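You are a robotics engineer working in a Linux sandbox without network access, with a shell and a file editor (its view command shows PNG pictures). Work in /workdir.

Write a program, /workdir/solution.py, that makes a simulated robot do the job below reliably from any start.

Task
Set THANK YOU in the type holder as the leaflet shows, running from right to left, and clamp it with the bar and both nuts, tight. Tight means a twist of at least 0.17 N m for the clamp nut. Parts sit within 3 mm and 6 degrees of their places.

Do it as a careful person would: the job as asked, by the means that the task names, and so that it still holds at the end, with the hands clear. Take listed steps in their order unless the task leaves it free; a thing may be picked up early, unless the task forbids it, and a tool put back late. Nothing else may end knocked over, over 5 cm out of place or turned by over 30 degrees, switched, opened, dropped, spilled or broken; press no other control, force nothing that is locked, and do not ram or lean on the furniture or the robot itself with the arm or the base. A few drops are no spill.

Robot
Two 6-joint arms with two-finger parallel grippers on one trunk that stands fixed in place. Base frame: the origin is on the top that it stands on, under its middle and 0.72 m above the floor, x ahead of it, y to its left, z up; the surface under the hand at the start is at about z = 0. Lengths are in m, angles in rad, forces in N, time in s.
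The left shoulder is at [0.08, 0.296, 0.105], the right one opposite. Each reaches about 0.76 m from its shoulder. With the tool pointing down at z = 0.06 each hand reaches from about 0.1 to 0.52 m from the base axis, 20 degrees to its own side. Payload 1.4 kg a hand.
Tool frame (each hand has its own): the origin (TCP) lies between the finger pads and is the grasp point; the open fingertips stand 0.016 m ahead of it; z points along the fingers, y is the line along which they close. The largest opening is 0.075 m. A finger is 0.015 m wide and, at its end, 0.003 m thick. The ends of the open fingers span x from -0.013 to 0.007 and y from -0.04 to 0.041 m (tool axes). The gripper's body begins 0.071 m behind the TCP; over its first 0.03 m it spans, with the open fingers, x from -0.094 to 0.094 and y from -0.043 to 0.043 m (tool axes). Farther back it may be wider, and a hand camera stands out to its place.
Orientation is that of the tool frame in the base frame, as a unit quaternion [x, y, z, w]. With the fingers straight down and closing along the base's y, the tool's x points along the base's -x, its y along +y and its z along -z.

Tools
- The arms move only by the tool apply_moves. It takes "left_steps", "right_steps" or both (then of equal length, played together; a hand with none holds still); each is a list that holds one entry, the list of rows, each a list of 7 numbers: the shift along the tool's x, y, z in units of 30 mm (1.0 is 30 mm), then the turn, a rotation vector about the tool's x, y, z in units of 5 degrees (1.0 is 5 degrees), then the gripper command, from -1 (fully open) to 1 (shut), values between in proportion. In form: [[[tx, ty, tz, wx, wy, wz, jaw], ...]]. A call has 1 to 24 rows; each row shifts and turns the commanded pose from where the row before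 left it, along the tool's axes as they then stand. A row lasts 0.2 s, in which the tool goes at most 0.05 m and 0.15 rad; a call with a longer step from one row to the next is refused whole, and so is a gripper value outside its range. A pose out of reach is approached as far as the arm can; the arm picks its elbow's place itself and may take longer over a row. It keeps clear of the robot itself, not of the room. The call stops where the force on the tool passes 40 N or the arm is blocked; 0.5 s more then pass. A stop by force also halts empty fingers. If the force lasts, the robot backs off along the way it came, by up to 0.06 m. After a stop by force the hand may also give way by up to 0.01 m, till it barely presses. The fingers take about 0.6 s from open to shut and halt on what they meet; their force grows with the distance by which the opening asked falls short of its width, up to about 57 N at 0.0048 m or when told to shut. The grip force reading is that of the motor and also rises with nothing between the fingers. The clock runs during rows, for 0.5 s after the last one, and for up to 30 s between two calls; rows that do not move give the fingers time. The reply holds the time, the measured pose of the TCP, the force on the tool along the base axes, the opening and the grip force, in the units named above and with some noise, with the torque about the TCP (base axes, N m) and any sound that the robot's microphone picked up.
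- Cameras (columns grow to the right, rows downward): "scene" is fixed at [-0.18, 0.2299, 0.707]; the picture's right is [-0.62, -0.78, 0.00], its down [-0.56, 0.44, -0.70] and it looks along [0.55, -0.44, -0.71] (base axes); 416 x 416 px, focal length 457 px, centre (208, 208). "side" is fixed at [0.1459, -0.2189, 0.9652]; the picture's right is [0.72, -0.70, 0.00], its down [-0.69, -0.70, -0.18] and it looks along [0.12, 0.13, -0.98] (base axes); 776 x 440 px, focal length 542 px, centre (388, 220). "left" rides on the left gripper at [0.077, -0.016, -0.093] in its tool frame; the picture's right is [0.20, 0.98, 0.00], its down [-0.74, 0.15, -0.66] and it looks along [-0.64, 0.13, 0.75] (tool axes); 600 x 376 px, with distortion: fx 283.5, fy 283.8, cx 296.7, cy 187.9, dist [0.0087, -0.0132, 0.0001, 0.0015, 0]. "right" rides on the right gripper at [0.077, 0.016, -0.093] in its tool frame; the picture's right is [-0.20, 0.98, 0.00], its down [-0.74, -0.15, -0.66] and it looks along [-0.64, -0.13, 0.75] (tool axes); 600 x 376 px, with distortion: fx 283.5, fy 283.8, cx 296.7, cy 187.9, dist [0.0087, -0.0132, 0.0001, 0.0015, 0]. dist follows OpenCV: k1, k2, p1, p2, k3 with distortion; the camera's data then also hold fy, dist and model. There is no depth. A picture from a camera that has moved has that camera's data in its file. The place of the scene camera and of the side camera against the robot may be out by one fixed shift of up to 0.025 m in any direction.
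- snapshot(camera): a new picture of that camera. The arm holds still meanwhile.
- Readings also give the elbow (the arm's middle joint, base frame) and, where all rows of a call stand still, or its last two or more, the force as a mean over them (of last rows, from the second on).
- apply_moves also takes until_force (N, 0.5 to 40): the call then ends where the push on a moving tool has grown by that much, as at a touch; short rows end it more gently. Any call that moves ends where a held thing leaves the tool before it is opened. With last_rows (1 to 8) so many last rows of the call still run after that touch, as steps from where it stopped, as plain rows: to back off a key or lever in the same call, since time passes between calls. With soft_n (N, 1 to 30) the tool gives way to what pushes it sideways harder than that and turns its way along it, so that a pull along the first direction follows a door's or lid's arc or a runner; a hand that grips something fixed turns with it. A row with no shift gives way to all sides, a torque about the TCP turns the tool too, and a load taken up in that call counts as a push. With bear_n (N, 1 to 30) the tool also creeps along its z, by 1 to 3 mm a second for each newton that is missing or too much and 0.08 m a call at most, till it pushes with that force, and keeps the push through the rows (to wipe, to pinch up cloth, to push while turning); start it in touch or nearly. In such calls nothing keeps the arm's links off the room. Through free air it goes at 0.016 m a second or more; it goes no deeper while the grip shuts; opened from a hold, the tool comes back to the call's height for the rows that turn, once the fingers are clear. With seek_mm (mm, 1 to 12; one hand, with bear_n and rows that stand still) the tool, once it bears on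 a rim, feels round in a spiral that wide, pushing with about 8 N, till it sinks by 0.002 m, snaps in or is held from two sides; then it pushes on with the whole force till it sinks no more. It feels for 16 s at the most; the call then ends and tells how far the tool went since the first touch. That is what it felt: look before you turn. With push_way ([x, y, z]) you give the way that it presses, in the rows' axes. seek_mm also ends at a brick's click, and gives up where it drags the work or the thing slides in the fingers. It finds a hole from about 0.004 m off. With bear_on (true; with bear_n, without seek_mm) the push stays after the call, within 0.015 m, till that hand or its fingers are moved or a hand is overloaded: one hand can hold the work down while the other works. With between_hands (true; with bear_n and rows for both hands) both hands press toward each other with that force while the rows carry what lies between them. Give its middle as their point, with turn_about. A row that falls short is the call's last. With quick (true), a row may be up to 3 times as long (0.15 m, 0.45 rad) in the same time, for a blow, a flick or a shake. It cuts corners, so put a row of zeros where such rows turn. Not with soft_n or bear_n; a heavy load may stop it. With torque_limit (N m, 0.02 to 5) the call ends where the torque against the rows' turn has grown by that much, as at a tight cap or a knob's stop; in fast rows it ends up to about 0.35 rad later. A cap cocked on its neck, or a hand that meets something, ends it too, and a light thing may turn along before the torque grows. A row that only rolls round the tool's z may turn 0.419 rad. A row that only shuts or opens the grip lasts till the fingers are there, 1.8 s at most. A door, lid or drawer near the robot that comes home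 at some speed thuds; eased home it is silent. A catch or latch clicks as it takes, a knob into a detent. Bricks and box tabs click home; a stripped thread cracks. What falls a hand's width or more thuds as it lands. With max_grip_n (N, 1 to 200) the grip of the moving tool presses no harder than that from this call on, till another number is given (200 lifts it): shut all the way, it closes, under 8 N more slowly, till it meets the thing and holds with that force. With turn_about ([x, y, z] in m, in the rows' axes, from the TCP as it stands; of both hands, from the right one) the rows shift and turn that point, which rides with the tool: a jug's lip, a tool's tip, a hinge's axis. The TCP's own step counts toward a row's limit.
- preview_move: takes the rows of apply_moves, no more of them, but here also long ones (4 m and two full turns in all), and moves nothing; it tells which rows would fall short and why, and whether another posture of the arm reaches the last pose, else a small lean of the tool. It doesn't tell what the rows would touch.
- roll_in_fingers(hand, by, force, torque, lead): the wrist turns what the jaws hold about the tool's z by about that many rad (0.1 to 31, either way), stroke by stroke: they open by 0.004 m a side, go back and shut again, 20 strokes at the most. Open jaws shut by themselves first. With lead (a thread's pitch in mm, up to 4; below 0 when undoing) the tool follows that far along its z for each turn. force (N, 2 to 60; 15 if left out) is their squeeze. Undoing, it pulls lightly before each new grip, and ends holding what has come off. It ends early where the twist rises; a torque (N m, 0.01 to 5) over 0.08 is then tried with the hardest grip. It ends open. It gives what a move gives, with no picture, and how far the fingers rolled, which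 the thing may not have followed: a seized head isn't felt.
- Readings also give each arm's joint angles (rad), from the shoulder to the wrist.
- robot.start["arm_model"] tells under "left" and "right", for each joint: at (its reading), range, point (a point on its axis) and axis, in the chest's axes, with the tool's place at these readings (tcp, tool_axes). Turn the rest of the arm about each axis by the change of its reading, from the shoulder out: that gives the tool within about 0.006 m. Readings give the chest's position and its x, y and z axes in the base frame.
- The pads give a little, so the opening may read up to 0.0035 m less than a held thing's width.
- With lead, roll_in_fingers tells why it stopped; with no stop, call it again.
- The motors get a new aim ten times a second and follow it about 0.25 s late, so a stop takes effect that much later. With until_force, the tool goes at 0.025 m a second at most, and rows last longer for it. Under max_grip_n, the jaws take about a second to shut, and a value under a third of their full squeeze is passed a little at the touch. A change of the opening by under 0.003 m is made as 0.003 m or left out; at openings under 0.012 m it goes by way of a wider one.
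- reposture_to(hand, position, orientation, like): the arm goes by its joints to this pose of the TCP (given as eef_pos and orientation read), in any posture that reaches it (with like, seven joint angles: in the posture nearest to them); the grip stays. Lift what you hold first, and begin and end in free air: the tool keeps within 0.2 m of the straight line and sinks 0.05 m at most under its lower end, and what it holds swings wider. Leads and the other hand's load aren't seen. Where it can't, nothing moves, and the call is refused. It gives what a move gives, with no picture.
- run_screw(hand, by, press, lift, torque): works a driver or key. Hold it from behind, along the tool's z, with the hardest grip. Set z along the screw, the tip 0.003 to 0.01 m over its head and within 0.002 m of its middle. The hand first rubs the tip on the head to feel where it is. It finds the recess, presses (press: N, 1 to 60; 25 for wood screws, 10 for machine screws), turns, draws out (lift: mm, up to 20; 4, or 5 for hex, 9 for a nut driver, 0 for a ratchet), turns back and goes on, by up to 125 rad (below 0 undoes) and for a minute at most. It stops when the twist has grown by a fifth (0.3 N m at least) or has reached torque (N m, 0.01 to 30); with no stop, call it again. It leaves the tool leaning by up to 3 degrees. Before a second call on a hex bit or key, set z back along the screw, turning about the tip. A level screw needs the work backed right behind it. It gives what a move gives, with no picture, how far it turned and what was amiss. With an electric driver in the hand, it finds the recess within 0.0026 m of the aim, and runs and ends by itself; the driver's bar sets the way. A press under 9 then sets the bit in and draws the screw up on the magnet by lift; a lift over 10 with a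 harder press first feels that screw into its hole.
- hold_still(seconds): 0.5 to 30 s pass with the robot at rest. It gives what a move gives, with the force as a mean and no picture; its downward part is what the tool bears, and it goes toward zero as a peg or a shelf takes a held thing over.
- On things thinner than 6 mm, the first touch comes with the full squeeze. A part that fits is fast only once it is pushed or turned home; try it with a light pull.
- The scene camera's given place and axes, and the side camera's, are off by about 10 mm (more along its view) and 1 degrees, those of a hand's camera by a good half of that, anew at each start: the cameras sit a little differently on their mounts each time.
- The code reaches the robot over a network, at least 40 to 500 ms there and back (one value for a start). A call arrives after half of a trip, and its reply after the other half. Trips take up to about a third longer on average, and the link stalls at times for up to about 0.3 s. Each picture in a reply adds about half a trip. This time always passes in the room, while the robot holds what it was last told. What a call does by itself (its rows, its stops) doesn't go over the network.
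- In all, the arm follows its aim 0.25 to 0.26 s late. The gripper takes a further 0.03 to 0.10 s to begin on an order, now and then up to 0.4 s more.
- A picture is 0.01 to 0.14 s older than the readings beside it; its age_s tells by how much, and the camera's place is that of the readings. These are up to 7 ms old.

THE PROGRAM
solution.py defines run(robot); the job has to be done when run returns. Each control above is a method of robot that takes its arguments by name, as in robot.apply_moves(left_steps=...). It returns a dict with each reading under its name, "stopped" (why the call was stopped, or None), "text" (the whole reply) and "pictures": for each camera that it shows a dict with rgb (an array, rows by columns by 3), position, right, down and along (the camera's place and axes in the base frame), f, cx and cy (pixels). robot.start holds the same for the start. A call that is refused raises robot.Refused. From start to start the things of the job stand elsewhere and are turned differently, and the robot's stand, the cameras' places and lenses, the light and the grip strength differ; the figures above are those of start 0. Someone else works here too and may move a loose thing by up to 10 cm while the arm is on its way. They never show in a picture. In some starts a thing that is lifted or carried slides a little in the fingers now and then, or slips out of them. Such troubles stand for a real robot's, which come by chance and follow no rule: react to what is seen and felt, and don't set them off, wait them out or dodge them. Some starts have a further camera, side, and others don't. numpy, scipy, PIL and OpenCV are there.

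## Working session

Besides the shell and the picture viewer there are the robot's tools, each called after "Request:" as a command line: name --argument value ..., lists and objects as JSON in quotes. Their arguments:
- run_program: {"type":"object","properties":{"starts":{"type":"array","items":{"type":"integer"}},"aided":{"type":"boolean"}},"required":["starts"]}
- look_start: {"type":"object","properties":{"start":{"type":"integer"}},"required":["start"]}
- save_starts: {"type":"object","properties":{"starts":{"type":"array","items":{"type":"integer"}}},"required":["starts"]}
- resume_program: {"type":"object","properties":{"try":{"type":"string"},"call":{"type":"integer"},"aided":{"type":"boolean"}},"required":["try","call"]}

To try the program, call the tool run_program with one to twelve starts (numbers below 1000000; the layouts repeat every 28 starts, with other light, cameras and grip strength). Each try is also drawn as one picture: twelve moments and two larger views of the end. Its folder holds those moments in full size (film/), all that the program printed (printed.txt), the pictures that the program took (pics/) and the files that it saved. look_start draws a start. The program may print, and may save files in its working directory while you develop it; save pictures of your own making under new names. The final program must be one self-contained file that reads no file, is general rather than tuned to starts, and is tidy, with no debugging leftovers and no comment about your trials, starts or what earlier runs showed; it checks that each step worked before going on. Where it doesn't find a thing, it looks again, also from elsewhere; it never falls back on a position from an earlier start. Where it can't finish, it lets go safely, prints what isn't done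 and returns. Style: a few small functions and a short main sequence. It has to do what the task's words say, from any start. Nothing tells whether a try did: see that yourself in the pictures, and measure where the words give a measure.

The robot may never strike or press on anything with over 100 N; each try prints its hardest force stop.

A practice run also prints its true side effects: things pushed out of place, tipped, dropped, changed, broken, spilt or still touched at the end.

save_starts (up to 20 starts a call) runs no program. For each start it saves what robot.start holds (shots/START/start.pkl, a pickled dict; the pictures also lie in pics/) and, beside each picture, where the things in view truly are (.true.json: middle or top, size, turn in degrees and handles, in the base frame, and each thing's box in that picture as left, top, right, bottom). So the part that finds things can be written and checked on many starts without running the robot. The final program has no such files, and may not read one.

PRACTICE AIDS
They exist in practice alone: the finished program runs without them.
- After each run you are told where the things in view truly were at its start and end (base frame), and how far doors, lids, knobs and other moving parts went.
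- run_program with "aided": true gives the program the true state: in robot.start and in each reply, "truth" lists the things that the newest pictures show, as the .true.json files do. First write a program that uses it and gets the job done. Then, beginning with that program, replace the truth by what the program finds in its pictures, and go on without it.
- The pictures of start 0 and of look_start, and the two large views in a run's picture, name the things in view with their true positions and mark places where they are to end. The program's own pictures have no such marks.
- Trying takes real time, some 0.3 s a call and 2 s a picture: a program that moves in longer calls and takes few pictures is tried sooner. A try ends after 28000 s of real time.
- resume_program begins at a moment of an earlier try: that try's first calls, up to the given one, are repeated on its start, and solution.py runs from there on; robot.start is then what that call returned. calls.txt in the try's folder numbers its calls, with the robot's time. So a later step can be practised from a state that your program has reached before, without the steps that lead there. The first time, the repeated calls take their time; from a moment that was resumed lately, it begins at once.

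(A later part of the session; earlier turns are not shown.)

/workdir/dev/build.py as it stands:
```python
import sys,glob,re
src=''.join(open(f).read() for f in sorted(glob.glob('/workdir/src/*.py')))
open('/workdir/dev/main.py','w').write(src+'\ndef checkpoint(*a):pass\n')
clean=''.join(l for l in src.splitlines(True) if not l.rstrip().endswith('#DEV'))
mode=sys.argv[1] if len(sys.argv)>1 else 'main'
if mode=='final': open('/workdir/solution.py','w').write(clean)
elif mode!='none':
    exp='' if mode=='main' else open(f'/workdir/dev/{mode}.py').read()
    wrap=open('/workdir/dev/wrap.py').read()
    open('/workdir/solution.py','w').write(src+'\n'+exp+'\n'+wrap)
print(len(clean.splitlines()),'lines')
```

Request:
resume_program --try "039_start147" --call 865

```text
start 147: the program ran to its end; ended at 2364 s after 201 calls; force stops 0; side effects: none; picture: runs/040_start147/film.png
truly, at the start (base frame, m): type holder middle [0.311, -0.113, 0.025], turned -45.0 degrees; blank spacer middle [0.101, -0.121, 0.01], turned -80.0 degrees; letter t type middle [0.512, -0.29, 0.02], turned 174.0 degrees; letter h type middle [0.203, 0.019, 0.02], turned -45.0 degrees; letter a type middle [0.401, -0.263, 0.02], turned -45.0 degrees; letter n type middle [0.451, -0.151, 0.02], turned -25.0 degrees; letter k type middle [0.168, 0.055, 0.02], turned -45.0 degrees; blank spacer middle [0.21, 0.097, 0.018], turned -45.0 degrees; letter y type middle [0.461, -0.322, 0.02], turned 92.0 degrees; letter o type middle [0.161, -0.023, 0.02], turned -45.0 degrees; letter u type middle [0.265, 0.048, 0.02], turned 44.0 degrees; blank spacer middle [0.433, -0.214, 0.018], turned 15.0 degrees; clamp bar middle [0.396, -0.028, 0.024], turned -45.0 degrees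; clamp nut middle [0.312, 0.148, 0.004], turned -36.0 degrees; clamp nut middle [0.503, -0.087, 0.012], turned -99.0 degrees; foil type project board middle [0.343, -0.081, 0.009], turned -45.0 degrees
truly, at the end (base frame, m): type holder middle [0.312, -0.114, 0.025], turned -45.0 degrees; blank spacer middle [0.3, -0.106, 0.03], turned -45.0 degrees; letter t type middle [0.35, -0.156, 0.032], turned -45.0 degrees; letter h type middle [0.34, -0.146, 0.032], turned -45.0 degrees; letter a type middle [0.33, -0.136, 0.032], turned -45.0 degrees; letter n type middle [0.319, -0.125, 0.032], turned -45.0 degrees; letter k type middle [0.308, -0.114, 0.032], turned -45.0 degrees; blank spacer middle [0.262, -0.068, 0.03], turned -45.0 degrees; letter y type middle [0.292, -0.097, 0.032], turned -45.0 degrees; letter o type middle [0.281, -0.087, 0.032], turned -45.0 degrees; letter u type middle [0.271, -0.076, 0.032], turned -45.0 degrees; blank spacer middle [0.358, -0.164, 0.03], turned -45.0 degrees; clamp bar middle [0.295, -0.129, 0.036], turned -45.0 degrees; clamp nut middle [0.223, -0.055, 0.038], turned -99.0 degrees; clamp nut middle [0.369, -0.203, 0.038], turned -109.0 degrees; foil type project board middle [0.343, -0.082, 0.009], turned -45.0 degrees
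real 541 cpu 16 | [201] done
```

View /workdir/runs/040_start147/film.png

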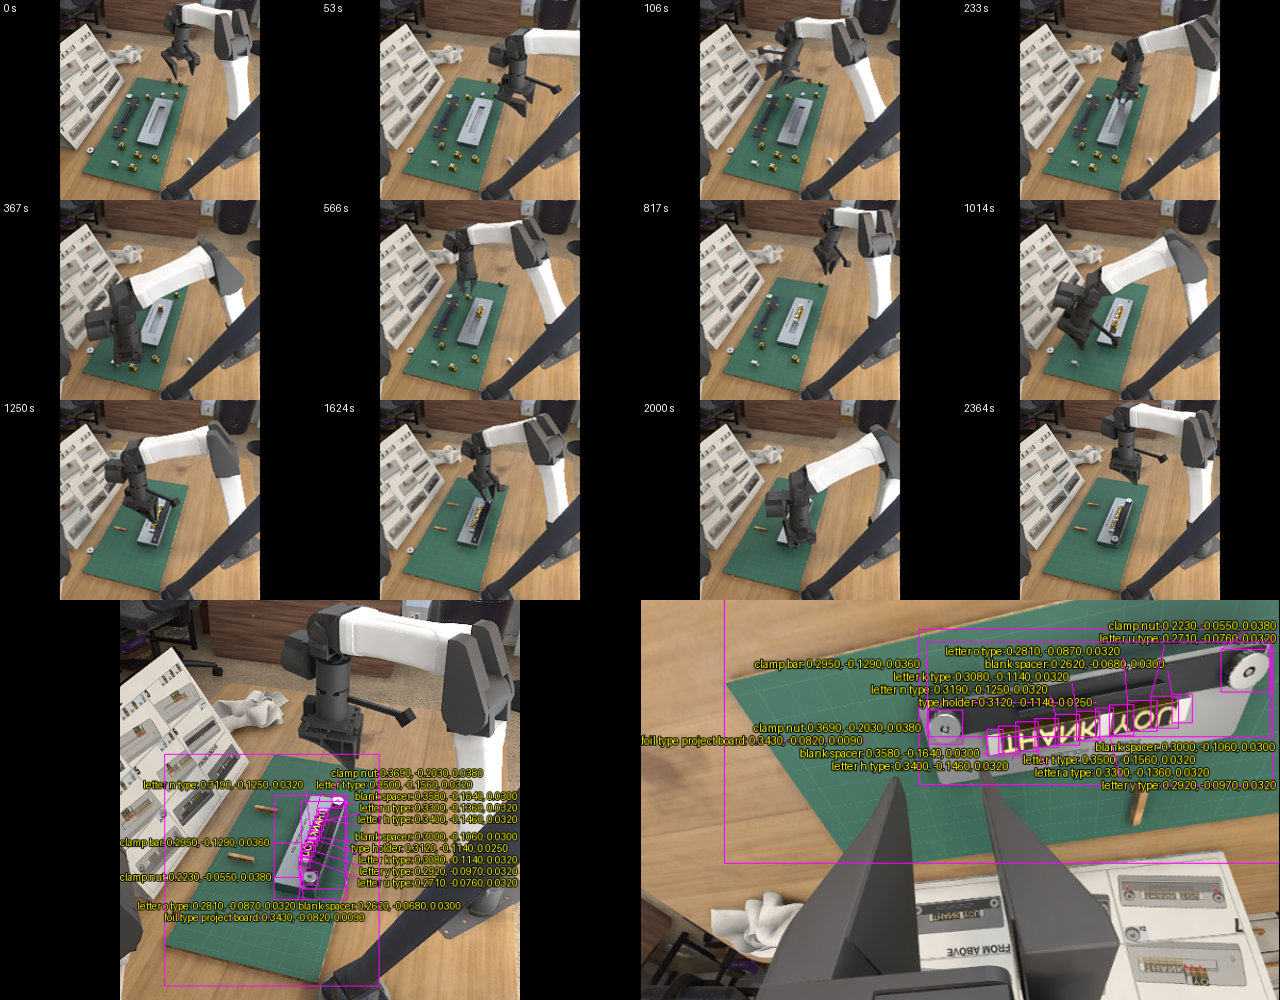

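```bash
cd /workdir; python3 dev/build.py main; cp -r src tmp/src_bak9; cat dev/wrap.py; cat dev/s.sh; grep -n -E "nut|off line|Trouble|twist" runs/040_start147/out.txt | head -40
```

```text
1898 lines
import pickle as _pk, sys as _sys, time as _time, traceback as _tb
class _Logged:
    def __init__(s,robot):
        s._r=robot;s.start=robot.start;s.Refused=robot.Refused;s._f=open('log.pkl','wb');s.n=0;s._put('start',{},robot.start)
    def _put(s,name,kw,r):
        if isinstance(r,dict) and r.get('pictures') and name!='start':
            r=dict(r);r['pictures']={c:{k:v for k,v in p.items() if k!='rgb'} for c,p in r['pictures'].items()}
        _pk.dump((name,kw,r),s._f);s._f.flush()
    def __getattr__(s,name):
        def call(**kw):
            s.n+=1
            try: r=getattr(s._r,name)(**kw)
            except s.Refused as e:
                s._put(name,kw,str(e));raise
            s._put(name,kw,r);return r
        return call
_run=run
def run(robot):
    cv2.setNumThreads(1)
    lg=_Logged(robot);out=_sys.stdout;f=open('out.txt','w',buffering=1)
    class Tee:
        fresh=True
        def write(s,t):
            f.write((f'[{lg.n}] ' if s.fresh else '')+t);s.fresh=t.endswith('\n')
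        def flush(s): pass
    _sys.stdout=Tee();t=_time.time()
    np.set_printoptions(suppress=True,linewidth=200,precision=2)
    try: _run(lg)
    except Exception: f.write(_tb.format_exc());out.write(_tb.format_exc()[-600:])
    finally:
        _sys.stdout=out;f.close();print('real',round(_time.time()-t),'cpu',round(_time.process_time()),'|',open('out.txt').read().strip().split('\n')[-1][:200])
_SH={s.name:s for s in [*LETTERS.values(),UNREAD[0],SPACER,NUT,BAR]}
def checkpoint(bench,tag):
    class P(_pk.Pickler):
        def persistent_id(s,o): return 'robot' if isinstance(o,_Logged) else o.name if isinstance(o,Shape) else o.__name__ if isinstance(o,type) and globals().get(o.__name__) is o and o is not Rotation else None
    with open(f'state_{tag}.pkl','wb') as f:P(f).dump(bench)
    print('CHECKPOINT',tag,'call',bench.arm.robot.n,'t',bench.arm.reply.get('time_s'))
def restore(robot,path):
    class U(_pk.Unpickler):
        def persistent_load(s,k): return robot if k=='robot' else _SH.get(k) or globals()[k]
    return U(open(path,'rb')).load()
#!/bin/bash
# s.sh RUNNO: mishaps of all starts in a run
for d in /workdir/runs/$1_start*; do echo "== ${d##*/} $(grep -c RETRY $d/out.txt) retries, $(grep -c set_down $d/out.txt) set_downs, $(grep -c '] bars' $d/out.txt) surveys, $(grep -c '] peck' $d/out.txt) pecks, cp: $(grep CHECKP $d/out.txt | awk '{printf $5" "}')"; grep -E '^\[[0-9]+\] (seat_type|lay_bar|clamp|Stopped|THANK)|Error' $d/out.txt | cut -c1-130; done
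1:[13] nut [-103.82  -22.72   35.6 ] 0.38
2:[13] clamp: the nut is not on its stud
3:[24] examine True nut nut [-106.49  -23.74   45.65] 10 35 0.7 3
4:[24] plan nut 0 0.6 way 0 1 0.6 tool z [ 0.14  0.1  -0.99] [ 2.  0. 18.]
5:[27] sight nut [-0.6   0.27  0.13  0.17  0.03  0.03] 22 0.73 0.66
7:[29] sight nut [ 0.08  0.18  0.05 -0.06 -0.3  -0.04] 20 0.7 0.63
10:[34] hold nut [ 0.23  0.17  0.   -0.01 -0.11  0.  ] 15 15 0.68 0.0227 
11:[38] hold nut [-0.13 -0.11  0.   -0.08 -0.11 -0.  ] 13 15 0.63 0.0227 
15:[43] hold nut [-0.43 -0.07 -0.02 -0.07  0.07 -0.  ] 14 14 0.67 0.0226 
17:[43] off line [0.12 0.15 0.05]
18:[45] nut [-103.94  -21.84   40.19] 0.71
19:[49] nut [-103.9   -21.96   39.4 ] 0.69
21:[59] nut [-103.96  -21.94   38.95] 0.72
23:[69] nut [-104.06  -21.88   38.13] 0.68
25:[79] nut [-103.86  -21.96   37.63] 0.73
28:[90] nut [-104.03  -22.11   36.65] 0.68
32:[102] nut [-103.9   -21.91   36.64] 0.69
34:[112] nut [-103.9   -22.01   35.74] 0.68
36:[122] nut [-103.96  -22.05   35.12] 0.69
39:[133] nut [-103.97  -21.8    34.39] 0.75
41:[143]  twist [ 0.01 -0.08  0.09] inf [-4.2 -5.4 -1.4] []
42:[144]  twist [-0.01 -0.06  0.04] inf [-4.5 -6.9 -1.8] []
43:[145]  twist [0.05 0.02 0.06] inf [-4.1 -3.5 -0.7] []
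44:[146]  twist [-0.01 -0.09  0.06] inf [-4.5 -4.8 -1.8] []
45:[147]  twist [-0.1   0.01  0.08] inf [2.9 5.6 1.6] []
46:[148]  twist [ 0.02 -0.11  0.07] inf [3.8 5.6 0. ] []
47:[149]  twist [-0.02  0.14  0.09] inf [3.5 5.3 0. ] []
49:[155]  twist [0.   0.21 0.09] 0.35 [ 1.5  1.2 -4.1] []
50:[156]  twist [0.31 0.26 0.1 ] 0.3 [-4.  -7.8  1.2] []
51:[157]  twist [ 0.06 -0.06  0.13] 0.32 [-4.  -4.5 -0.5] []
52:[158]  twist [0.03 0.11 0.09] 0.32 [-1.3 -2.5 -7. ] []
53:[159]  twist [0.05 0.01 0.09] 0.34 [ 4.2  5.7 -0.2] []
54:[160]  twist [ 0.02 -0.08  0.08] 0.33 [ 3.9  6.1 -0.8] []
55:[161]  twist [ 0.18 -0.01  0.11] 0.35 [4.2 5.3 0.1] []
56:[166] nut [-103.95  -21.98   33.48] 0.73
61:[179]  twist [ 0.03 -0.13  0.06] inf [-4.3 -5.8 -2. ] []
62:[180]  twist [-0.03  0.13  0.1 ] inf [-3.6 -4.6 -1. ] []
63:[181]  twist [ 0.03 -0.08  0.08] inf [-3.7 -3.9 -1.4] []
64:[182]  twist [ 0.04 -0.07  0.06] inf [-0.4  0.4  2.3] []
65:[183]  twist [-0.11  0.02  0.08] inf [3.6 6.  0.6] []
```

Request:
run_program --starts '[172,164,159,175,176,177,178,179]'

```text
start 172: the program ran to its end; ended at 2683 s after 1239 calls; force stops 1, the hardest at 40 N; side effects: none; picture: runs/041_start172/film.png
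truly, at the start (base frame, m): type holder middle [0.311, -0.113, 0.025], turned -45.0 degrees; blank spacer middle [0.062, -0.147, 0.01], turned 112.0 degrees; letter t type middle [0.503, -0.274, 0.02], turned -37.0 degrees; letter h type middle [0.203, 0.019, 0.02], turned -45.0 degrees; letter a type middle [0.401, -0.263, 0.02], turned -45.0 degrees; letter n type middle [0.465, -0.151, 0.02], turned -132.0 degrees; letter k type middle [0.168, 0.055, 0.02], turned -45.0 degrees; blank spacer middle [0.21, 0.097, 0.018], turned -45.0 degrees; letter y type middle [0.437, -0.299, 0.02], turned -45.0 degrees; letter o type middle [0.145, -0.041, 0.02], turned -47.0 degrees; letter u type middle [0.246, 0.062, 0.02], turned -45.0 degrees; blank spacer middle [0.592, -0.241, 0.005], turned 90.0 degrees; clamp bar middle [0.46, 0.019, 0.007], turned 133.0 degrees; clamp nut middle [0.279, 0.112, 0.012], turned -45.0 degrees; clamp nut middle [0.531, -0.194, 0.012], turned -29.0 degrees; foil type project board middle [0.343, -0.081, 0.009], turned -45.0 degrees
truly, at the end (base frame, m): type holder middle [0.311, -0.114, 0.025], turned -45.0 degrees; blank spacer middle [0.262, -0.068, 0.03], turned -45.0 degrees; letter t type middle [0.35, -0.157, 0.032], turned -45.0 degrees; letter h type middle [0.34, -0.147, 0.032], turned -45.0 degrees; letter a type middle [0.329, -0.136, 0.032], turned -45.0 degrees; letter n type middle [0.319, -0.125, 0.032], turned -45.0 degrees; letter k type middle [0.308, -0.115, 0.032], turned -45.0 degrees; blank spacer middle [0.358, -0.165, 0.03], turned -45.0 degrees; letter y type middle [0.291, -0.098, 0.032], turned -45.0 degrees; letter o type middle [0.281, -0.087, 0.032], turned -45.0 degrees; letter u type middle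 [0.27, -0.076, 0.032], turned -45.0 degrees; blank spacer middle [0.3, -0.106, 0.03], turned -45.0 degrees; clamp bar middle [0.295, -0.13, 0.036], turned -45.0 degrees; clamp nut middle [0.222, -0.056, 0.038], turned -53.0 degrees; clamp nut middle [0.369, -0.204, 0.038], turned -40.0 degrees; foil type project board middle [0.343, -0.082, 0.009], turned -45.0 degrees
real 2820 cpu 279 | [1239] THANK YOU is set and clamped.

start 164: the program ran to its end; ended at 1129 s after 561 calls; force stops 0; side effects: none; picture: runs/041_start164/film.png
truly, at the start (base frame, m): type holder middle [0.311, -0.113, 0.025], turned -45.0 degrees; blank spacer middle [0.139, -0.11, 0.01], turned 143.0 degrees; letter t type middle [0.479, -0.256, 0.02], turned -45.0 degrees; letter h type middle [0.203, 0.019, 0.02], turned -45.0 degrees; letter a type middle [0.392, -0.248, 0.02], turned -20.0 degrees; letter n type middle [0.494, -0.213, 0.02], turned 6.0 degrees; letter k type middle [0.168, 0.055, 0.02], turned -45.0 degrees; blank spacer middle [0.21, 0.097, 0.018], turned -45.0 degrees; letter y type middle [0.474, -0.328, 0.02], turned 124.0 degrees; letter o type middle [0.161, -0.023, 0.02], turned -45.0 degrees; letter u type middle [0.263, 0.028, 0.02], turned -150.0 degrees; blank spacer middle [0.592, -0.204, 0.018], turned 149.0 degrees; clamp bar middle [0.396, -0.028, 0.024], turned -45.0 degrees; clamp nut middle [0.315, 0.149, 0.004], turned -122.0 degrees; clamp nut middle [0.488, -0.088, 0.012], turned 53.0 degrees; foil type project board middle [0.343, -0.081, 0.009], turned -45.0 degrees
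truly, at the end (base frame, m): type holder middle [0.311, -0.113, 0.025], turned -45.0 degrees; blank spacer middle [0.358, -0.164, 0.03], turned -45.0 degrees; letter t type middle [0.35, -0.155, 0.032], turned -45.0 degrees; letter h type middle [0.34, -0.146, 0.032], turned -45.0 degrees; letter a type middle [0.33, -0.135, 0.032], turned -45.0 degrees; letter n type middle [0.319, -0.124, 0.032], turned -44.0 degrees; letter k type middle [0.315, -0.044, 0.015], turned -135.0 degrees; blank spacer middle [0.21, 0.097, 0.018], turned -45.0 degrees; letter y type middle [0.474, -0.328, 0.02], turned 125.0 degrees; letter o type middle [0.161, -0.023, 0.02], turned -45.0 degrees; letter u type middle [0.302, 0.088, 0.02], turned -142.0 degrees; blank spacer middle [0.593, -0.204, 0.018], turned 149.0 degrees; clamp bar middle [0.396, -0.028, 0.024], turned -45.0 degrees; clamp nut middle [0.315, 0.149, 0.004], turned -122.0 degrees; clamp nut middle [0.488, -0.088, 0.012], turned 53.0 degrees; foil type project board middle [0.343, -0.081, 0.009], turned -45.0 degrees
real 1491 cpu 407 | [561] Stopped, as there is no way to grip the unread letter. Not done: the K at place 6 from the right, the spacer at place 7 from the right, the Y at place 8 from the right, the O at place 9 from the

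start 159: the program ran to its end; ended at 2593 s after 1070 calls; force stops 0; side effects: none; picture: runs/041_start159/film.png
truly, at the start (base frame, m): type holder middle [0.311, -0.113, 0.025], turned -45.0 degrees; blank spacer middle [0.084, -0.112, 0.01], turned 124.0 degrees; letter t type middle [0.513, -0.232, 0.02], turned -126.0 degrees; letter h type middle [0.206, -0.006, 0.02], turned -108.0 degrees; letter a type middle [0.401, -0.263, 0.02], turned -45.0 degrees; letter n type middle [0.434, -0.13, 0.02], turned -94.0 degrees; letter k type middle [0.168, 0.055, 0.02], turned -45.0 degrees; blank spacer middle [0.21, 0.097, 0.018], turned -45.0 degrees; letter y type middle [0.437, -0.299, 0.02], turned -45.0 degrees; letter o type middle [0.161, -0.061, 0.02], turned -112.0 degrees; letter u type middle [0.268, 0.057, 0.02], turned -90.0 degrees; blank spacer middle [0.605, -0.174, 0.018], turned 60.0 degrees; clamp bar middle [0.454, -0.033, 0.018], turned -28.0 degrees; clamp nut middle [0.291, 0.093, 0.012], turned -26.0 degrees; clamp nut middle [0.517, -0.118, 0.012], turned -155.0 degrees; foil type project board middle [0.343, -0.081, 0.009], turned -45.0 degrees
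truly, at the end (base frame, m): type holder middle [0.311, -0.114, 0.025], turned -45.0 degrees; blank spacer middle [0.3, -0.106, 0.03], turned -45.0 degrees; letter t type middle [0.35, -0.156, 0.032], turned -45.0 degrees; letter h type middle [0.34, -0.146, 0.032], turned -45.0 degrees; letter a type middle [0.329, -0.136, 0.032], turned -45.0 degrees; letter n type middle [0.319, -0.125, 0.032], turned -45.0 degrees; letter k type middle [0.308, -0.114, 0.032], turned -45.0 degrees; blank spacer middle [0.262, -0.067, 0.03], turned -45.0 degrees; letter y type middle [0.292, -0.097, 0.032], turned -45.0 degrees; letter o type middle [0.281, -0.087, 0.032], turned -45.0 degrees; letter u type middle [0.271, -0.076, 0.032], turned -45.0 degrees; blank spacer middle [0.358, -0.164, 0.03], turned -45.0 degrees; clamp bar middle [0.295, -0.129, 0.036], turned -45.0 degrees; clamp nut middle [0.222, -0.055, 0.038], turned -33.0 degrees; clamp nut middle [0.369, -0.203, 0.038], turned 134.0 degrees; foil type project board middle [0.343, -0.082, 0.009], turned -45.0 degrees
real 2772 cpu 189 | [1070] THANK YOU is set and clamped.

start 175: the program ran to its end; ended at 2356 s after 1072 calls; force stops 0; side effects: none; picture: runs/041_start175/film.png
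truly, at the start (base frame, m): type holder middle [0.311, -0.113, 0.025], turned -45.0 degrees; blank spacer middle [0.101, -0.121, 0.01], turned -80.0 degrees; letter t type middle [0.512, -0.29, 0.02], turned 174.0 degrees; letter h type middle [0.203, 0.019, 0.02], turned -45.0 degrees; letter a type middle [0.401, -0.263, 0.02], turned -45.0 degrees; letter n type middle [0.451, -0.151, 0.02], turned -25.0 degrees; letter k type middle [0.168, 0.055, 0.02], turned -45.0 degrees; blank spacer middle [0.21, 0.097, 0.018], turned -45.0 degrees; letter y type middle [0.461, -0.322, 0.02], turned 92.0 degrees; letter o type middle [0.161, -0.023, 0.02], turned -45.0 degrees; letter u type middle [0.265, 0.048, 0.02], turned 44.0 degrees; blank spacer middle [0.433, -0.214, 0.018], turned 15.0 degrees; clamp bar middle [0.396, -0.028, 0.024], turned -45.0 degrees; clamp nut middle [0.312, 0.148, 0.004], turned -36.0 degrees; clamp nut middle [0.503, -0.087, 0.012], turned -99.0 degrees; foil type project board middle [0.343, -0.081, 0.009], turned -45.0 degrees
truly, at the end (base frame, m): type holder middle [0.311, -0.113, 0.025], turned -45.0 degrees; blank spacer middle [0.3, -0.105, 0.03], turned -45.0 degrees; letter t type middle [0.35, -0.156, 0.032], turned -45.0 degrees; letter h type middle [0.34, -0.146, 0.032], turned -45.0 degrees; letter a type middle [0.329, -0.135, 0.032], turned -45.0 degrees; letter n type middle [0.319, -0.124, 0.032], turned -45.0 degrees; letter k type middle [0.308, -0.114, 0.032], turned -45.0 degrees; blank spacer middle [0.262, -0.067, 0.03], turned -45.0 degrees; letter y type middle [0.292, -0.097, 0.032], turned -45.0 degrees; letter o type middle [0.281, -0.087, 0.032], turned -45.0 degrees; letter u type middle [0.27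, -0.076, 0.032], turned -45.0 degrees; blank spacer middle [0.358, -0.164, 0.03], turned -45.0 degrees; clamp bar middle [0.295, -0.128, 0.036], turned -45.0 degrees; clamp nut middle [0.222, -0.055, 0.038], turned -103.0 degrees; clamp nut middle [0.369, -0.203, 0.038], turned -106.0 degrees; foil type project board middle [0.343, -0.081, 0.009], turned -45.0 degrees
real 2600 cpu 227 | [1072] THANK YOU is set and clamped.

start 176: the program ran to its end; ended at 2459 s after 1043 calls; force stops 0; side effects: none; picture: runs/041_start176/film.png
truly, at the start (base frame, m): type holder middle [0.311, -0.113, 0.025], turned -45.0 degrees; blank spacer middle [0.101, -0.129, 0.01], turned -128.0 degrees; letter t type middle [0.506, -0.257, 0.02], turned 37.0 degrees; letter h type middle [0.203, 0.019, 0.02], turned -45.0 degrees; letter a type middle [0.39, -0.287, 0.02], turned -30.0 degrees; letter n type middle [0.491, -0.192, 0.02], turned 166.0 degrees; letter k type middle [0.168, 0.055, 0.02], turned -45.0 degrees; blank spacer middle [0.278, 0.205, 0.01], turned 7.0 degrees; letter y type middle [0.437, -0.299, 0.02], turned -45.0 degrees; letter o type middle [0.18, -0.026, 0.02], turned -18.0 degrees; letter u type middle [0.271, 0.047, 0.02], turned 64.0 degrees; blank spacer middle [0.478, -0.325, 0.018], turned -173.0 degrees; clamp bar middle [0.439, 0.002, 0.014], turned -52.0 degrees; clamp nut middle [0.279, 0.112, 0.012], turned -45.0 degrees; clamp nut middle [0.535, -0.174, 0.012], turned 77.0 degrees; foil type project board middle [0.343, -0.081, 0.009], turned -45.0 degrees
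truly, at the end (base frame, m): type holder middle [0.311, -0.114, 0.025], turned -45.0 degrees; blank spacer middle [0.299, -0.106, 0.03], turned -45.0 degrees; letter t type middle [0.349, -0.156, 0.032], turned -45.0 degrees; letter h type middle [0.34, -0.146, 0.032], turned -45.0 degrees; letter a type middle [0.329, -0.135, 0.032], turned -45.0 degrees; letter n type middle [0.318, -0.125, 0.032], turned -45.0 degrees; letter k type middle [0.308, -0.114, 0.032], turned -45.0 degrees; blank spacer middle [0.358, -0.164, 0.03], turned -45.0 degrees; letter y type middle [0.291, -0.097, 0.032], turned -45.0 degrees; letter o type middle [0.28, -0.087, 0.032], turned -46.0 degrees; letter u type middle [0.27, -0.076, 0.032], turned -46.0 degrees; blank spacer middle [0.261, -0.067, 0.03], turned -45.0 degrees; clamp bar middle [0.295, -0.13, 0.036], turned 135.0 degrees; clamp nut middle [0.369, -0.203, 0.038], turned -50.0 degrees; clamp nut middle [0.222, -0.055, 0.038], turned -54.0 degrees; foil type project board middle [0.343, -0.082, 0.009], turned -45.0 degrees
real 2579 cpu 175 | [1043] THANK YOU is set and clamped.

start 177: the program ran to its end; ended at 2750 s after 1203 calls; force stops 0; side effects: none; picture: runs/041_start177/film.png
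truly, at the start (base frame, m): type holder middle [0.311, -0.113, 0.025], turned -45.0 degrees; blank spacer middle [0.078, -0.071, 0.01], turned 95.0 degrees; letter t type middle [0.503, -0.273, 0.02], turned -16.0 degrees; letter h type middle [0.203, 0.019, 0.02], turned -45.0 degrees; letter a type middle [0.401, -0.263, 0.02], turned -45.0 degrees; letter n type middle [0.479, -0.204, 0.02], turned -170.0 degrees; letter k type middle [0.168, 0.055, 0.02], turned -45.0 degrees; blank spacer middle [0.261, 0.202, 0.005], turned 139.0 degrees; letter y type middle [0.457, -0.343, 0.02], turned 34.0 degrees; letter o type middle [0.161, -0.023, 0.02], turned -45.0 degrees; letter u type middle [0.246, 0.032, 0.02], turned 33.0 degrees; blank spacer middle [0.487, -0.311, 0.018], turned -48.0 degrees; clamp bar middle [0.396, -0.028, 0.024], turned -45.0 degrees; clamp nut middle [0.296, 0.096, 0.012], turned -152.0 degrees; clamp nut middle [0.494, -0.08, 0.012], turned -94.0 degrees; foil type project board middle [0.343, -0.081, 0.009], turned -45.0 degrees
truly, at the end (base frame, m): type holder middle [0.312, -0.114, 0.025], turned -45.0 degrees; blank spacer middle [0.359, -0.164, 0.03], turned -45.0 degrees; letter t type middle [0.351, -0.156, 0.032], turned -45.0 degrees; letter h type middle [0.341, -0.146, 0.032], turned -45.0 degrees; letter a type middle [0.33, -0.136, 0.032], turned -45.0 degrees; letter n type middle [0.319, -0.125, 0.032], turned -45.0 degrees; letter k type middle [0.309, -0.114, 0.032], turned -45.0 degrees; blank spacer middle [0.262, -0.068, 0.03], turned -45.0 degrees; letter y type middle [0.292, -0.097, 0.032], turned -45.0 degrees; letter o type middle [0.281, -0.087, 0.032], turned -45.0 degrees; letter u type middle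 [0.271, -0.076, 0.032], turned -45.0 degrees; blank spacer middle [0.3, -0.106, 0.03], turned -45.0 degrees; clamp bar middle [0.296, -0.129, 0.036], turned -45.0 degrees; clamp nut middle [0.37, -0.203, 0.038], turned -40.0 degrees; clamp nut middle [0.223, -0.056, 0.038], turned 140.0 degrees; foil type project board middle [0.343, -0.082, 0.009], turned -45.0 degrees
real 2957 cpu 299 | [1203] THANK YOU is set and clamped.

start 178: the program ran to its end; ended at 2379 s after 1127 calls; force stops 0; side effects: none; picture: runs/041_start178/film.png
truly, at the start (base frame, m): type holder middle [0.311, -0.113, 0.025], turned -45.0 degrees; blank spacer middle [0.153, -0.085, 0.014], turned -61.0 degrees; letter t type middle [0.479, -0.256, 0.02], turned -45.0 degrees; letter h type middle [0.203, 0.019, 0.02], turned -45.0 degrees; letter a type middle [0.401, -0.263, 0.02], turned -45.0 degrees; letter n type middle [0.468, -0.218, 0.02], turned 154.0 degrees; letter k type middle [0.168, 0.055, 0.02], turned -45.0 degrees; blank spacer middle [0.235, 0.226, 0.01], turned 88.0 degrees; letter y type middle [0.437, -0.299, 0.02], turned -45.0 degrees; letter o type middle [0.15, -0.032, 0.02], turned -45.0 degrees; letter u type middle [0.262, 0.054, 0.02], turned -88.0 degrees; blank spacer middle [0.571, -0.212, 0.018], turned -162.0 degrees; clamp bar middle [0.396, -0.028, 0.024], turned -45.0 degrees; clamp nut middle [0.279, 0.112, 0.012], turned -45.0 degrees; clamp nut middle [0.569, -0.125, 0.01], turned -8.0 degrees; foil type project board middle [0.343, -0.081, 0.009], turned -45.0 degrees
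truly, at the end (base frame, m): type holder middle [0.311, -0.114, 0.025], turned -45.0 degrees; blank spacer middle [0.262, -0.067, 0.03], turned -45.0 degrees; letter t type middle [0.35, -0.156, 0.032], turned -45.0 degrees; letter h type middle [0.34, -0.146, 0.032], turned -45.0 degrees; letter a type middle [0.329, -0.135, 0.032], turned -45.0 degrees; letter n type middle [0.318, -0.125, 0.032], turned -45.0 degrees; letter k type middle [0.308, -0.114, 0.032], turned -45.0 degrees; blank spacer middle [0.3, -0.106, 0.03], turned -45.0 degrees; letter y type middle [0.291, -0.097, 0.032], turned -45.0 degrees; letter o type middle [0.281, -0.087, 0.032], turned -45.0 degrees; letter u type middle [0.27, -0.076, 0.032], turned -45.0 degrees; blank spacer middle [0.358, -0.164, 0.03], turned -45.0 degrees; clamp bar middle [0.296, -0.13, 0.036], turned 135.0 degrees; clamp nut middle [0.369, -0.203, 0.038], turned 100.0 degrees; clamp nut middle [0.222, -0.055, 0.038], turned -17.0 degrees; foil type project board middle [0.343, -0.082, 0.009], turned -45.0 degrees
real 2651 cpu 270 | [1127] THANK YOU is set and clamped.

start 179: the program ran to its end; ended at 2801 s after 1232 calls; force stops 0; side effects: none; picture: runs/041_start179/film.png
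truly, at the start (base frame, m): type holder middle [0.311, -0.113, 0.025], turned -45.0 degrees; blank spacer middle [0.181, -0.088, 0.018], turned -109.0 degrees; letter t type middle [0.479, -0.256, 0.02], turned -45.0 degrees; letter h type middle [0.203, 0.019, 0.02], turned -45.0 degrees; letter a type middle [0.401, -0.263, 0.02], turned -45.0 degrees; letter n type middle [0.498, -0.203, 0.02], turned -135.0 degrees; letter k type middle [0.168, 0.055, 0.02], turned -45.0 degrees; blank spacer middle [0.21, 0.097, 0.018], turned -45.0 degrees; letter y type middle [0.437, -0.299, 0.02], turned -45.0 degrees; letter o type middle [0.161, -0.023, 0.02], turned -45.0 degrees; letter u type middle [0.258, 0.041, 0.02], turned 6.0 degrees; blank spacer middle [0.547, -0.193, 0.018], turned -162.0 degrees; clamp bar middle [0.437, -0.012, 0.018], turned -55.0 degrees; clamp nut middle [0.279, 0.112, 0.012], turned -45.0 degrees; clamp nut middle [0.532, -0.07, 0.004], turned -59.0 degrees; foil type project board middle [0.343, -0.081, 0.009], turned -45.0 degrees
truly, at the end (base frame, m): type holder middle [0.311, -0.114, 0.025], turned -45.0 degrees; blank spacer middle [0.3, -0.106, 0.03], turned -45.0 degrees; letter t type middle [0.35, -0.157, 0.032], turned -45.0 degrees; letter h type middle [0.34, -0.147, 0.032], turned -45.0 degrees; letter a type middle [0.329, -0.136, 0.032], turned -45.0 degrees; letter n type middle [0.318, -0.125, 0.032], turned -45.0 degrees; letter k type middle [0.308, -0.114, 0.032], turned -45.0 degrees; blank spacer middle [0.262, -0.068, 0.03], turned -45.0 degrees; letter y type middle [0.292, -0.098, 0.032], turned -45.0 degrees; letter o type middle [0.281, -0.087, 0.032], turned -45.0 degrees; letter u type middle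 [0.27, -0.076, 0.032], turned -45.0 degrees; blank spacer middle [0.358, -0.165, 0.03], turned -45.0 degrees; clamp bar middle [0.295, -0.129, 0.036], turned 135.0 degrees; clamp nut middle [0.223, -0.055, 0.038], turned -37.0 degrees; clamp nut middle [0.369, -0.203, 0.038], turned 173.0 degrees; foil type project board middle [0.343, -0.082, 0.009], turned -45.0 degrees
real 3057 cpu 416 | [1232] THANK YOU is set and clamped.
```

```bash
cd /workdir; dev/s.sh 041; grep -n CHECKP runs/041_start164/out.txt; awk '/CHECKPOINT 5/{f=1} f' runs/041_start164/out.txt | cut -c1-170 | grep -v ' step ' | head -120
```

```text
== 041_start159 2 retries, 1 set_downs, 1 surveys, 6 pecks, cp: 67 137 181 221 261 305 347 429 470 512 557 598 674 858 
[1070] THANK YOU is set and clamped.
== 041_start164 2 retries, 0 set_downs, 3 surveys, 0 pecks, cp: 67 114 159 204 245 311 
[337] seat_type: stopped in row 14 (right hand): the held thing left the tool; the commanded pose is now the measured one
[351] seat_type: there is no way to grip the unread letter
[363] seat_type: there is no way to grip the unread letter
[442] seat_type: there is no way to grip the unread letter
[454] seat_type: there is no way to grip the unread letter
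[466] seat_type: there is no way to grip the unread letter
[545] seat_type: there is no way to grip the unread letter
[557] seat_type: there is no way to grip the unread letter
[561] Stopped, as there is no way to grip the unread letter. Not done: the K at place 6 from the right, the spacer at place 7 from
== 041_start172 0 retries, 5 set_downs, 1 surveys, 5 pecks, cp: 68 128 206 248 288 331 373 490 558 601 644 729 843 1061 
[87] seat_type: there is no way to a pose
[511] seat_type: stopped in row 14 (right hand): the held thing left the tool; the commanded pose is now the measured one
[873] clamp: stopped in row 17 (right hand): the held thing left the tool; the commanded pose is now the measured one
[1239] THANK YOU is set and clamped.
== 041_start175 0 retries, 2 set_downs, 1 surveys, 4 pecks, cp: 67 107 155 202 242 285 324 368 417 513 555 602 675 851 
[440] seat_type: stopped in row 14 (right hand): the held thing left the tool; the commanded pose is now the measured one
[1072] THANK YOU is set and clamped.
== 041_start176 0 retries, 1 set_downs, 1 surveys, 3 pecks, cp: 68 109 152 197 241 288 333 376 423 468 513 560 671 857 
[594] lay_bar: the bar is not in the hand
[1043] THANK YOU is set and clamped.
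== 041_start177 0 retries, 6 set_downs, 1 surveys, 3 pecks, cp: 70 151 234 278 319 362 403 474 552 593 641 760 819 1008 
[1203] THANK YOU is set and clamped.
== 041_start178 1 retries, 4 set_downs, 1 surveys, 3 pecks, cp: 68 124 166 207 251 294 334 419 459 500 643 686 750 918 
[522] seat_type: stopped in row 11 (right hand): the held thing left the tool; the commanded pose is now the measured one
[587] seat_type: the unread letter is askew in the hand
[1127] THANK YOU is set and clamped.
== 041_start179 0 retries, 4 set_downs, 2 surveys, 4 pecks, cp: 65 108 148 193 237 279 321 361 575 617 658 708 800 1058 
[385] seat_type: stopped in row 12 (right hand): the held thing left the tool; the commanded pose is now the measured one
[735] lay_bar: the bar is askew in the hand
[865] clamp: stopped in row 12 (right hand): the held thing left the tool; the commanded pose is now the measured one
[1232] THANK YOU is set and clamped.
16:[67] CHECKPOINT 0 call 67 t 99.0
41:[114] CHECKPOINT 1 call 114 t 222.2
67:[159] CHECKPOINT 2 call 159 t 306.3
92:[204] CHECKPOINT 3 call 204 t 388.7
113:[245] CHECKPOINT 4 call 245 t 465.9
161:[311] CHECKPOINT 5 call 311 t 592.7
[311] CHECKPOINT 5 call 311 t 592.7
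[321] examine True K K [-219.98   17.52   18.77] 0 137 0.75 3
[321] plan K 0 0.5 way 0 1 0.0 tool z [-0. -0. -1.] [-3.3  2.5 28.5]
[324] sight K [-0.01 -0.01  0.01  0.27 -0.19  0.26] 51 0.74 0.8
[325]   miss [ 1.19  1.14  1.58  0.28  0.13 -0.24]
[326] sight K [ 0.08  0.07 -0.03  0.17 -0.03 -0.58] 48 0.72 0.83
[327]   miss [ 1.25  0.6   0.36 -0.   -0.16  0.3 ]
[328]   miss [-1.2  -1.42 -1.03 -0.29  0.34 -0.  ]
[329]   miss [ 1.07 -0.87 -1.22  0.01 -0.36 -0.01]
[330]   miss [ 1.2  -0.79 -1.21  0.01 -0.36 -0.04]
[331]   miss [ 1.14 -0.37 -0.74  0.16 -0.39 -0.32]
[334] grasp 0 18.0 17.1
[335] hold K [ 0.01 -0.05 -0.01  0.33  0.01 -0.11] 37 41 0.68 0.0171 
[337] cut stopped in row 14 (right hand): the held thing left the tool; the commanded pose is now the measured one [ 1.03  0.09  1.78  1.05  1.58 -1.35]
[337] seat_type: stopped in row 14 (right hand): the held thing left the tool; the commanded pose is now the measured one
[351] examine False K nut [-72.8   26.5   25.17] 3 1 0.83 3
[351] examine True None unread letter [-46.63  52.63  14.83] 91 48 0.67 2
[351] seat_type: there is no way to grip the unread letter
[363] examine True unread letter unread letter [-46.6   52.23  14.95] 90 75 0.7 3
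[363] seat_type: there is no way to grip the unread letter
[430] bars [(array([  0.01, 119.74,  24.33]), 421), (array([-1.11, 28.05, 23.18]), 139), (array([  0.01, 119.74,  24.33]), 420), (array([-341.71, -184.65,   11.64]), -117
[430] examine True O O [-169.9   -42.56   19.16] 1 160 0.72 4
[430] examine True U U [-148.49  136.08   19.08] 0 105 0.72 3
[430] examine True Y Y [267.99 -36.54  18.83] 0 86 0.77 2
[430] examine True spacer spacer [263.35 134.15  18.46] 0 111 0.8 4
[430] examine True spacer spacer [-219.93   77.33   18.19] 0 101 0.78 4
[430] examine True nut nut [107.15 142.79  12.18] 0 58 0.7 4
[430] examine True nut nut [-182.87  187.61    4.16] 0 59 0.68 4
[430] examine True unread letter unread letter [-46.77  52.28  15.12] 90 84 0.72 4
[442] examine True unread letter unread letter [-46.6   52.21  15.09] 90 70 0.7 3
[442] seat_type: there is no way to grip the unread letter
[454] examine True unread letter unread letter [-46.62  52.31  14.97] 90 82 0.74 3
[454] seat_type: there is no way to grip the unread letter
[466] examine True unread letter unread letter [-46.56  52.16  15.08] 90 69 0.69 3
[466] seat_type: there is no way to grip the unread letter
[534] bars [(array([  0.03, 119.78,  24.41]), 416), (array([  0.03, 119.78,  24.41]), 416), (array([ 2.28, 46.52, 21.27]), 132), (array([-129.37,  150.14,   24.13]), -101
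[534] examine True O O [-170.03  -42.73   19.34] 0 178 0.76 4
[534] examine True spacer spacer [263.28 134.14  18.23] 0 84 0.75 4
[534] examine True spacer spacer [-220.03   77.27   18.21] 1 99 0.75 4
[534] examine True Y Y [267.41 -36.68  19.06] 1 100 0.71 3
[534] examine True nut nut [-182.9   187.56    4.07] 0 69 0.76 4
[534] examine True nut nut [107.16 143.24  12.  ] 0 32 0.72 2
[534] examine True unread letter unread letter [-46.53  52.39  15.33] 90 73 0.74 4
[545] examine True unread letter unread letter [-46.7   52.33  15.18] 90 69 0.71 3
[545] seat_type: there is no way to grip the unread letter
[557] examine True unread letter unread letter [-46.58  52.17  14.97] 90 73 0.68 3
[557] seat_type: there is no way to grip the unread letter
[561] Stopped, as there is no way to grip the unread letter. Not done: the K at place 6 from the right, the spacer at place 7 from the right, the Y at place 8 from the ri
```

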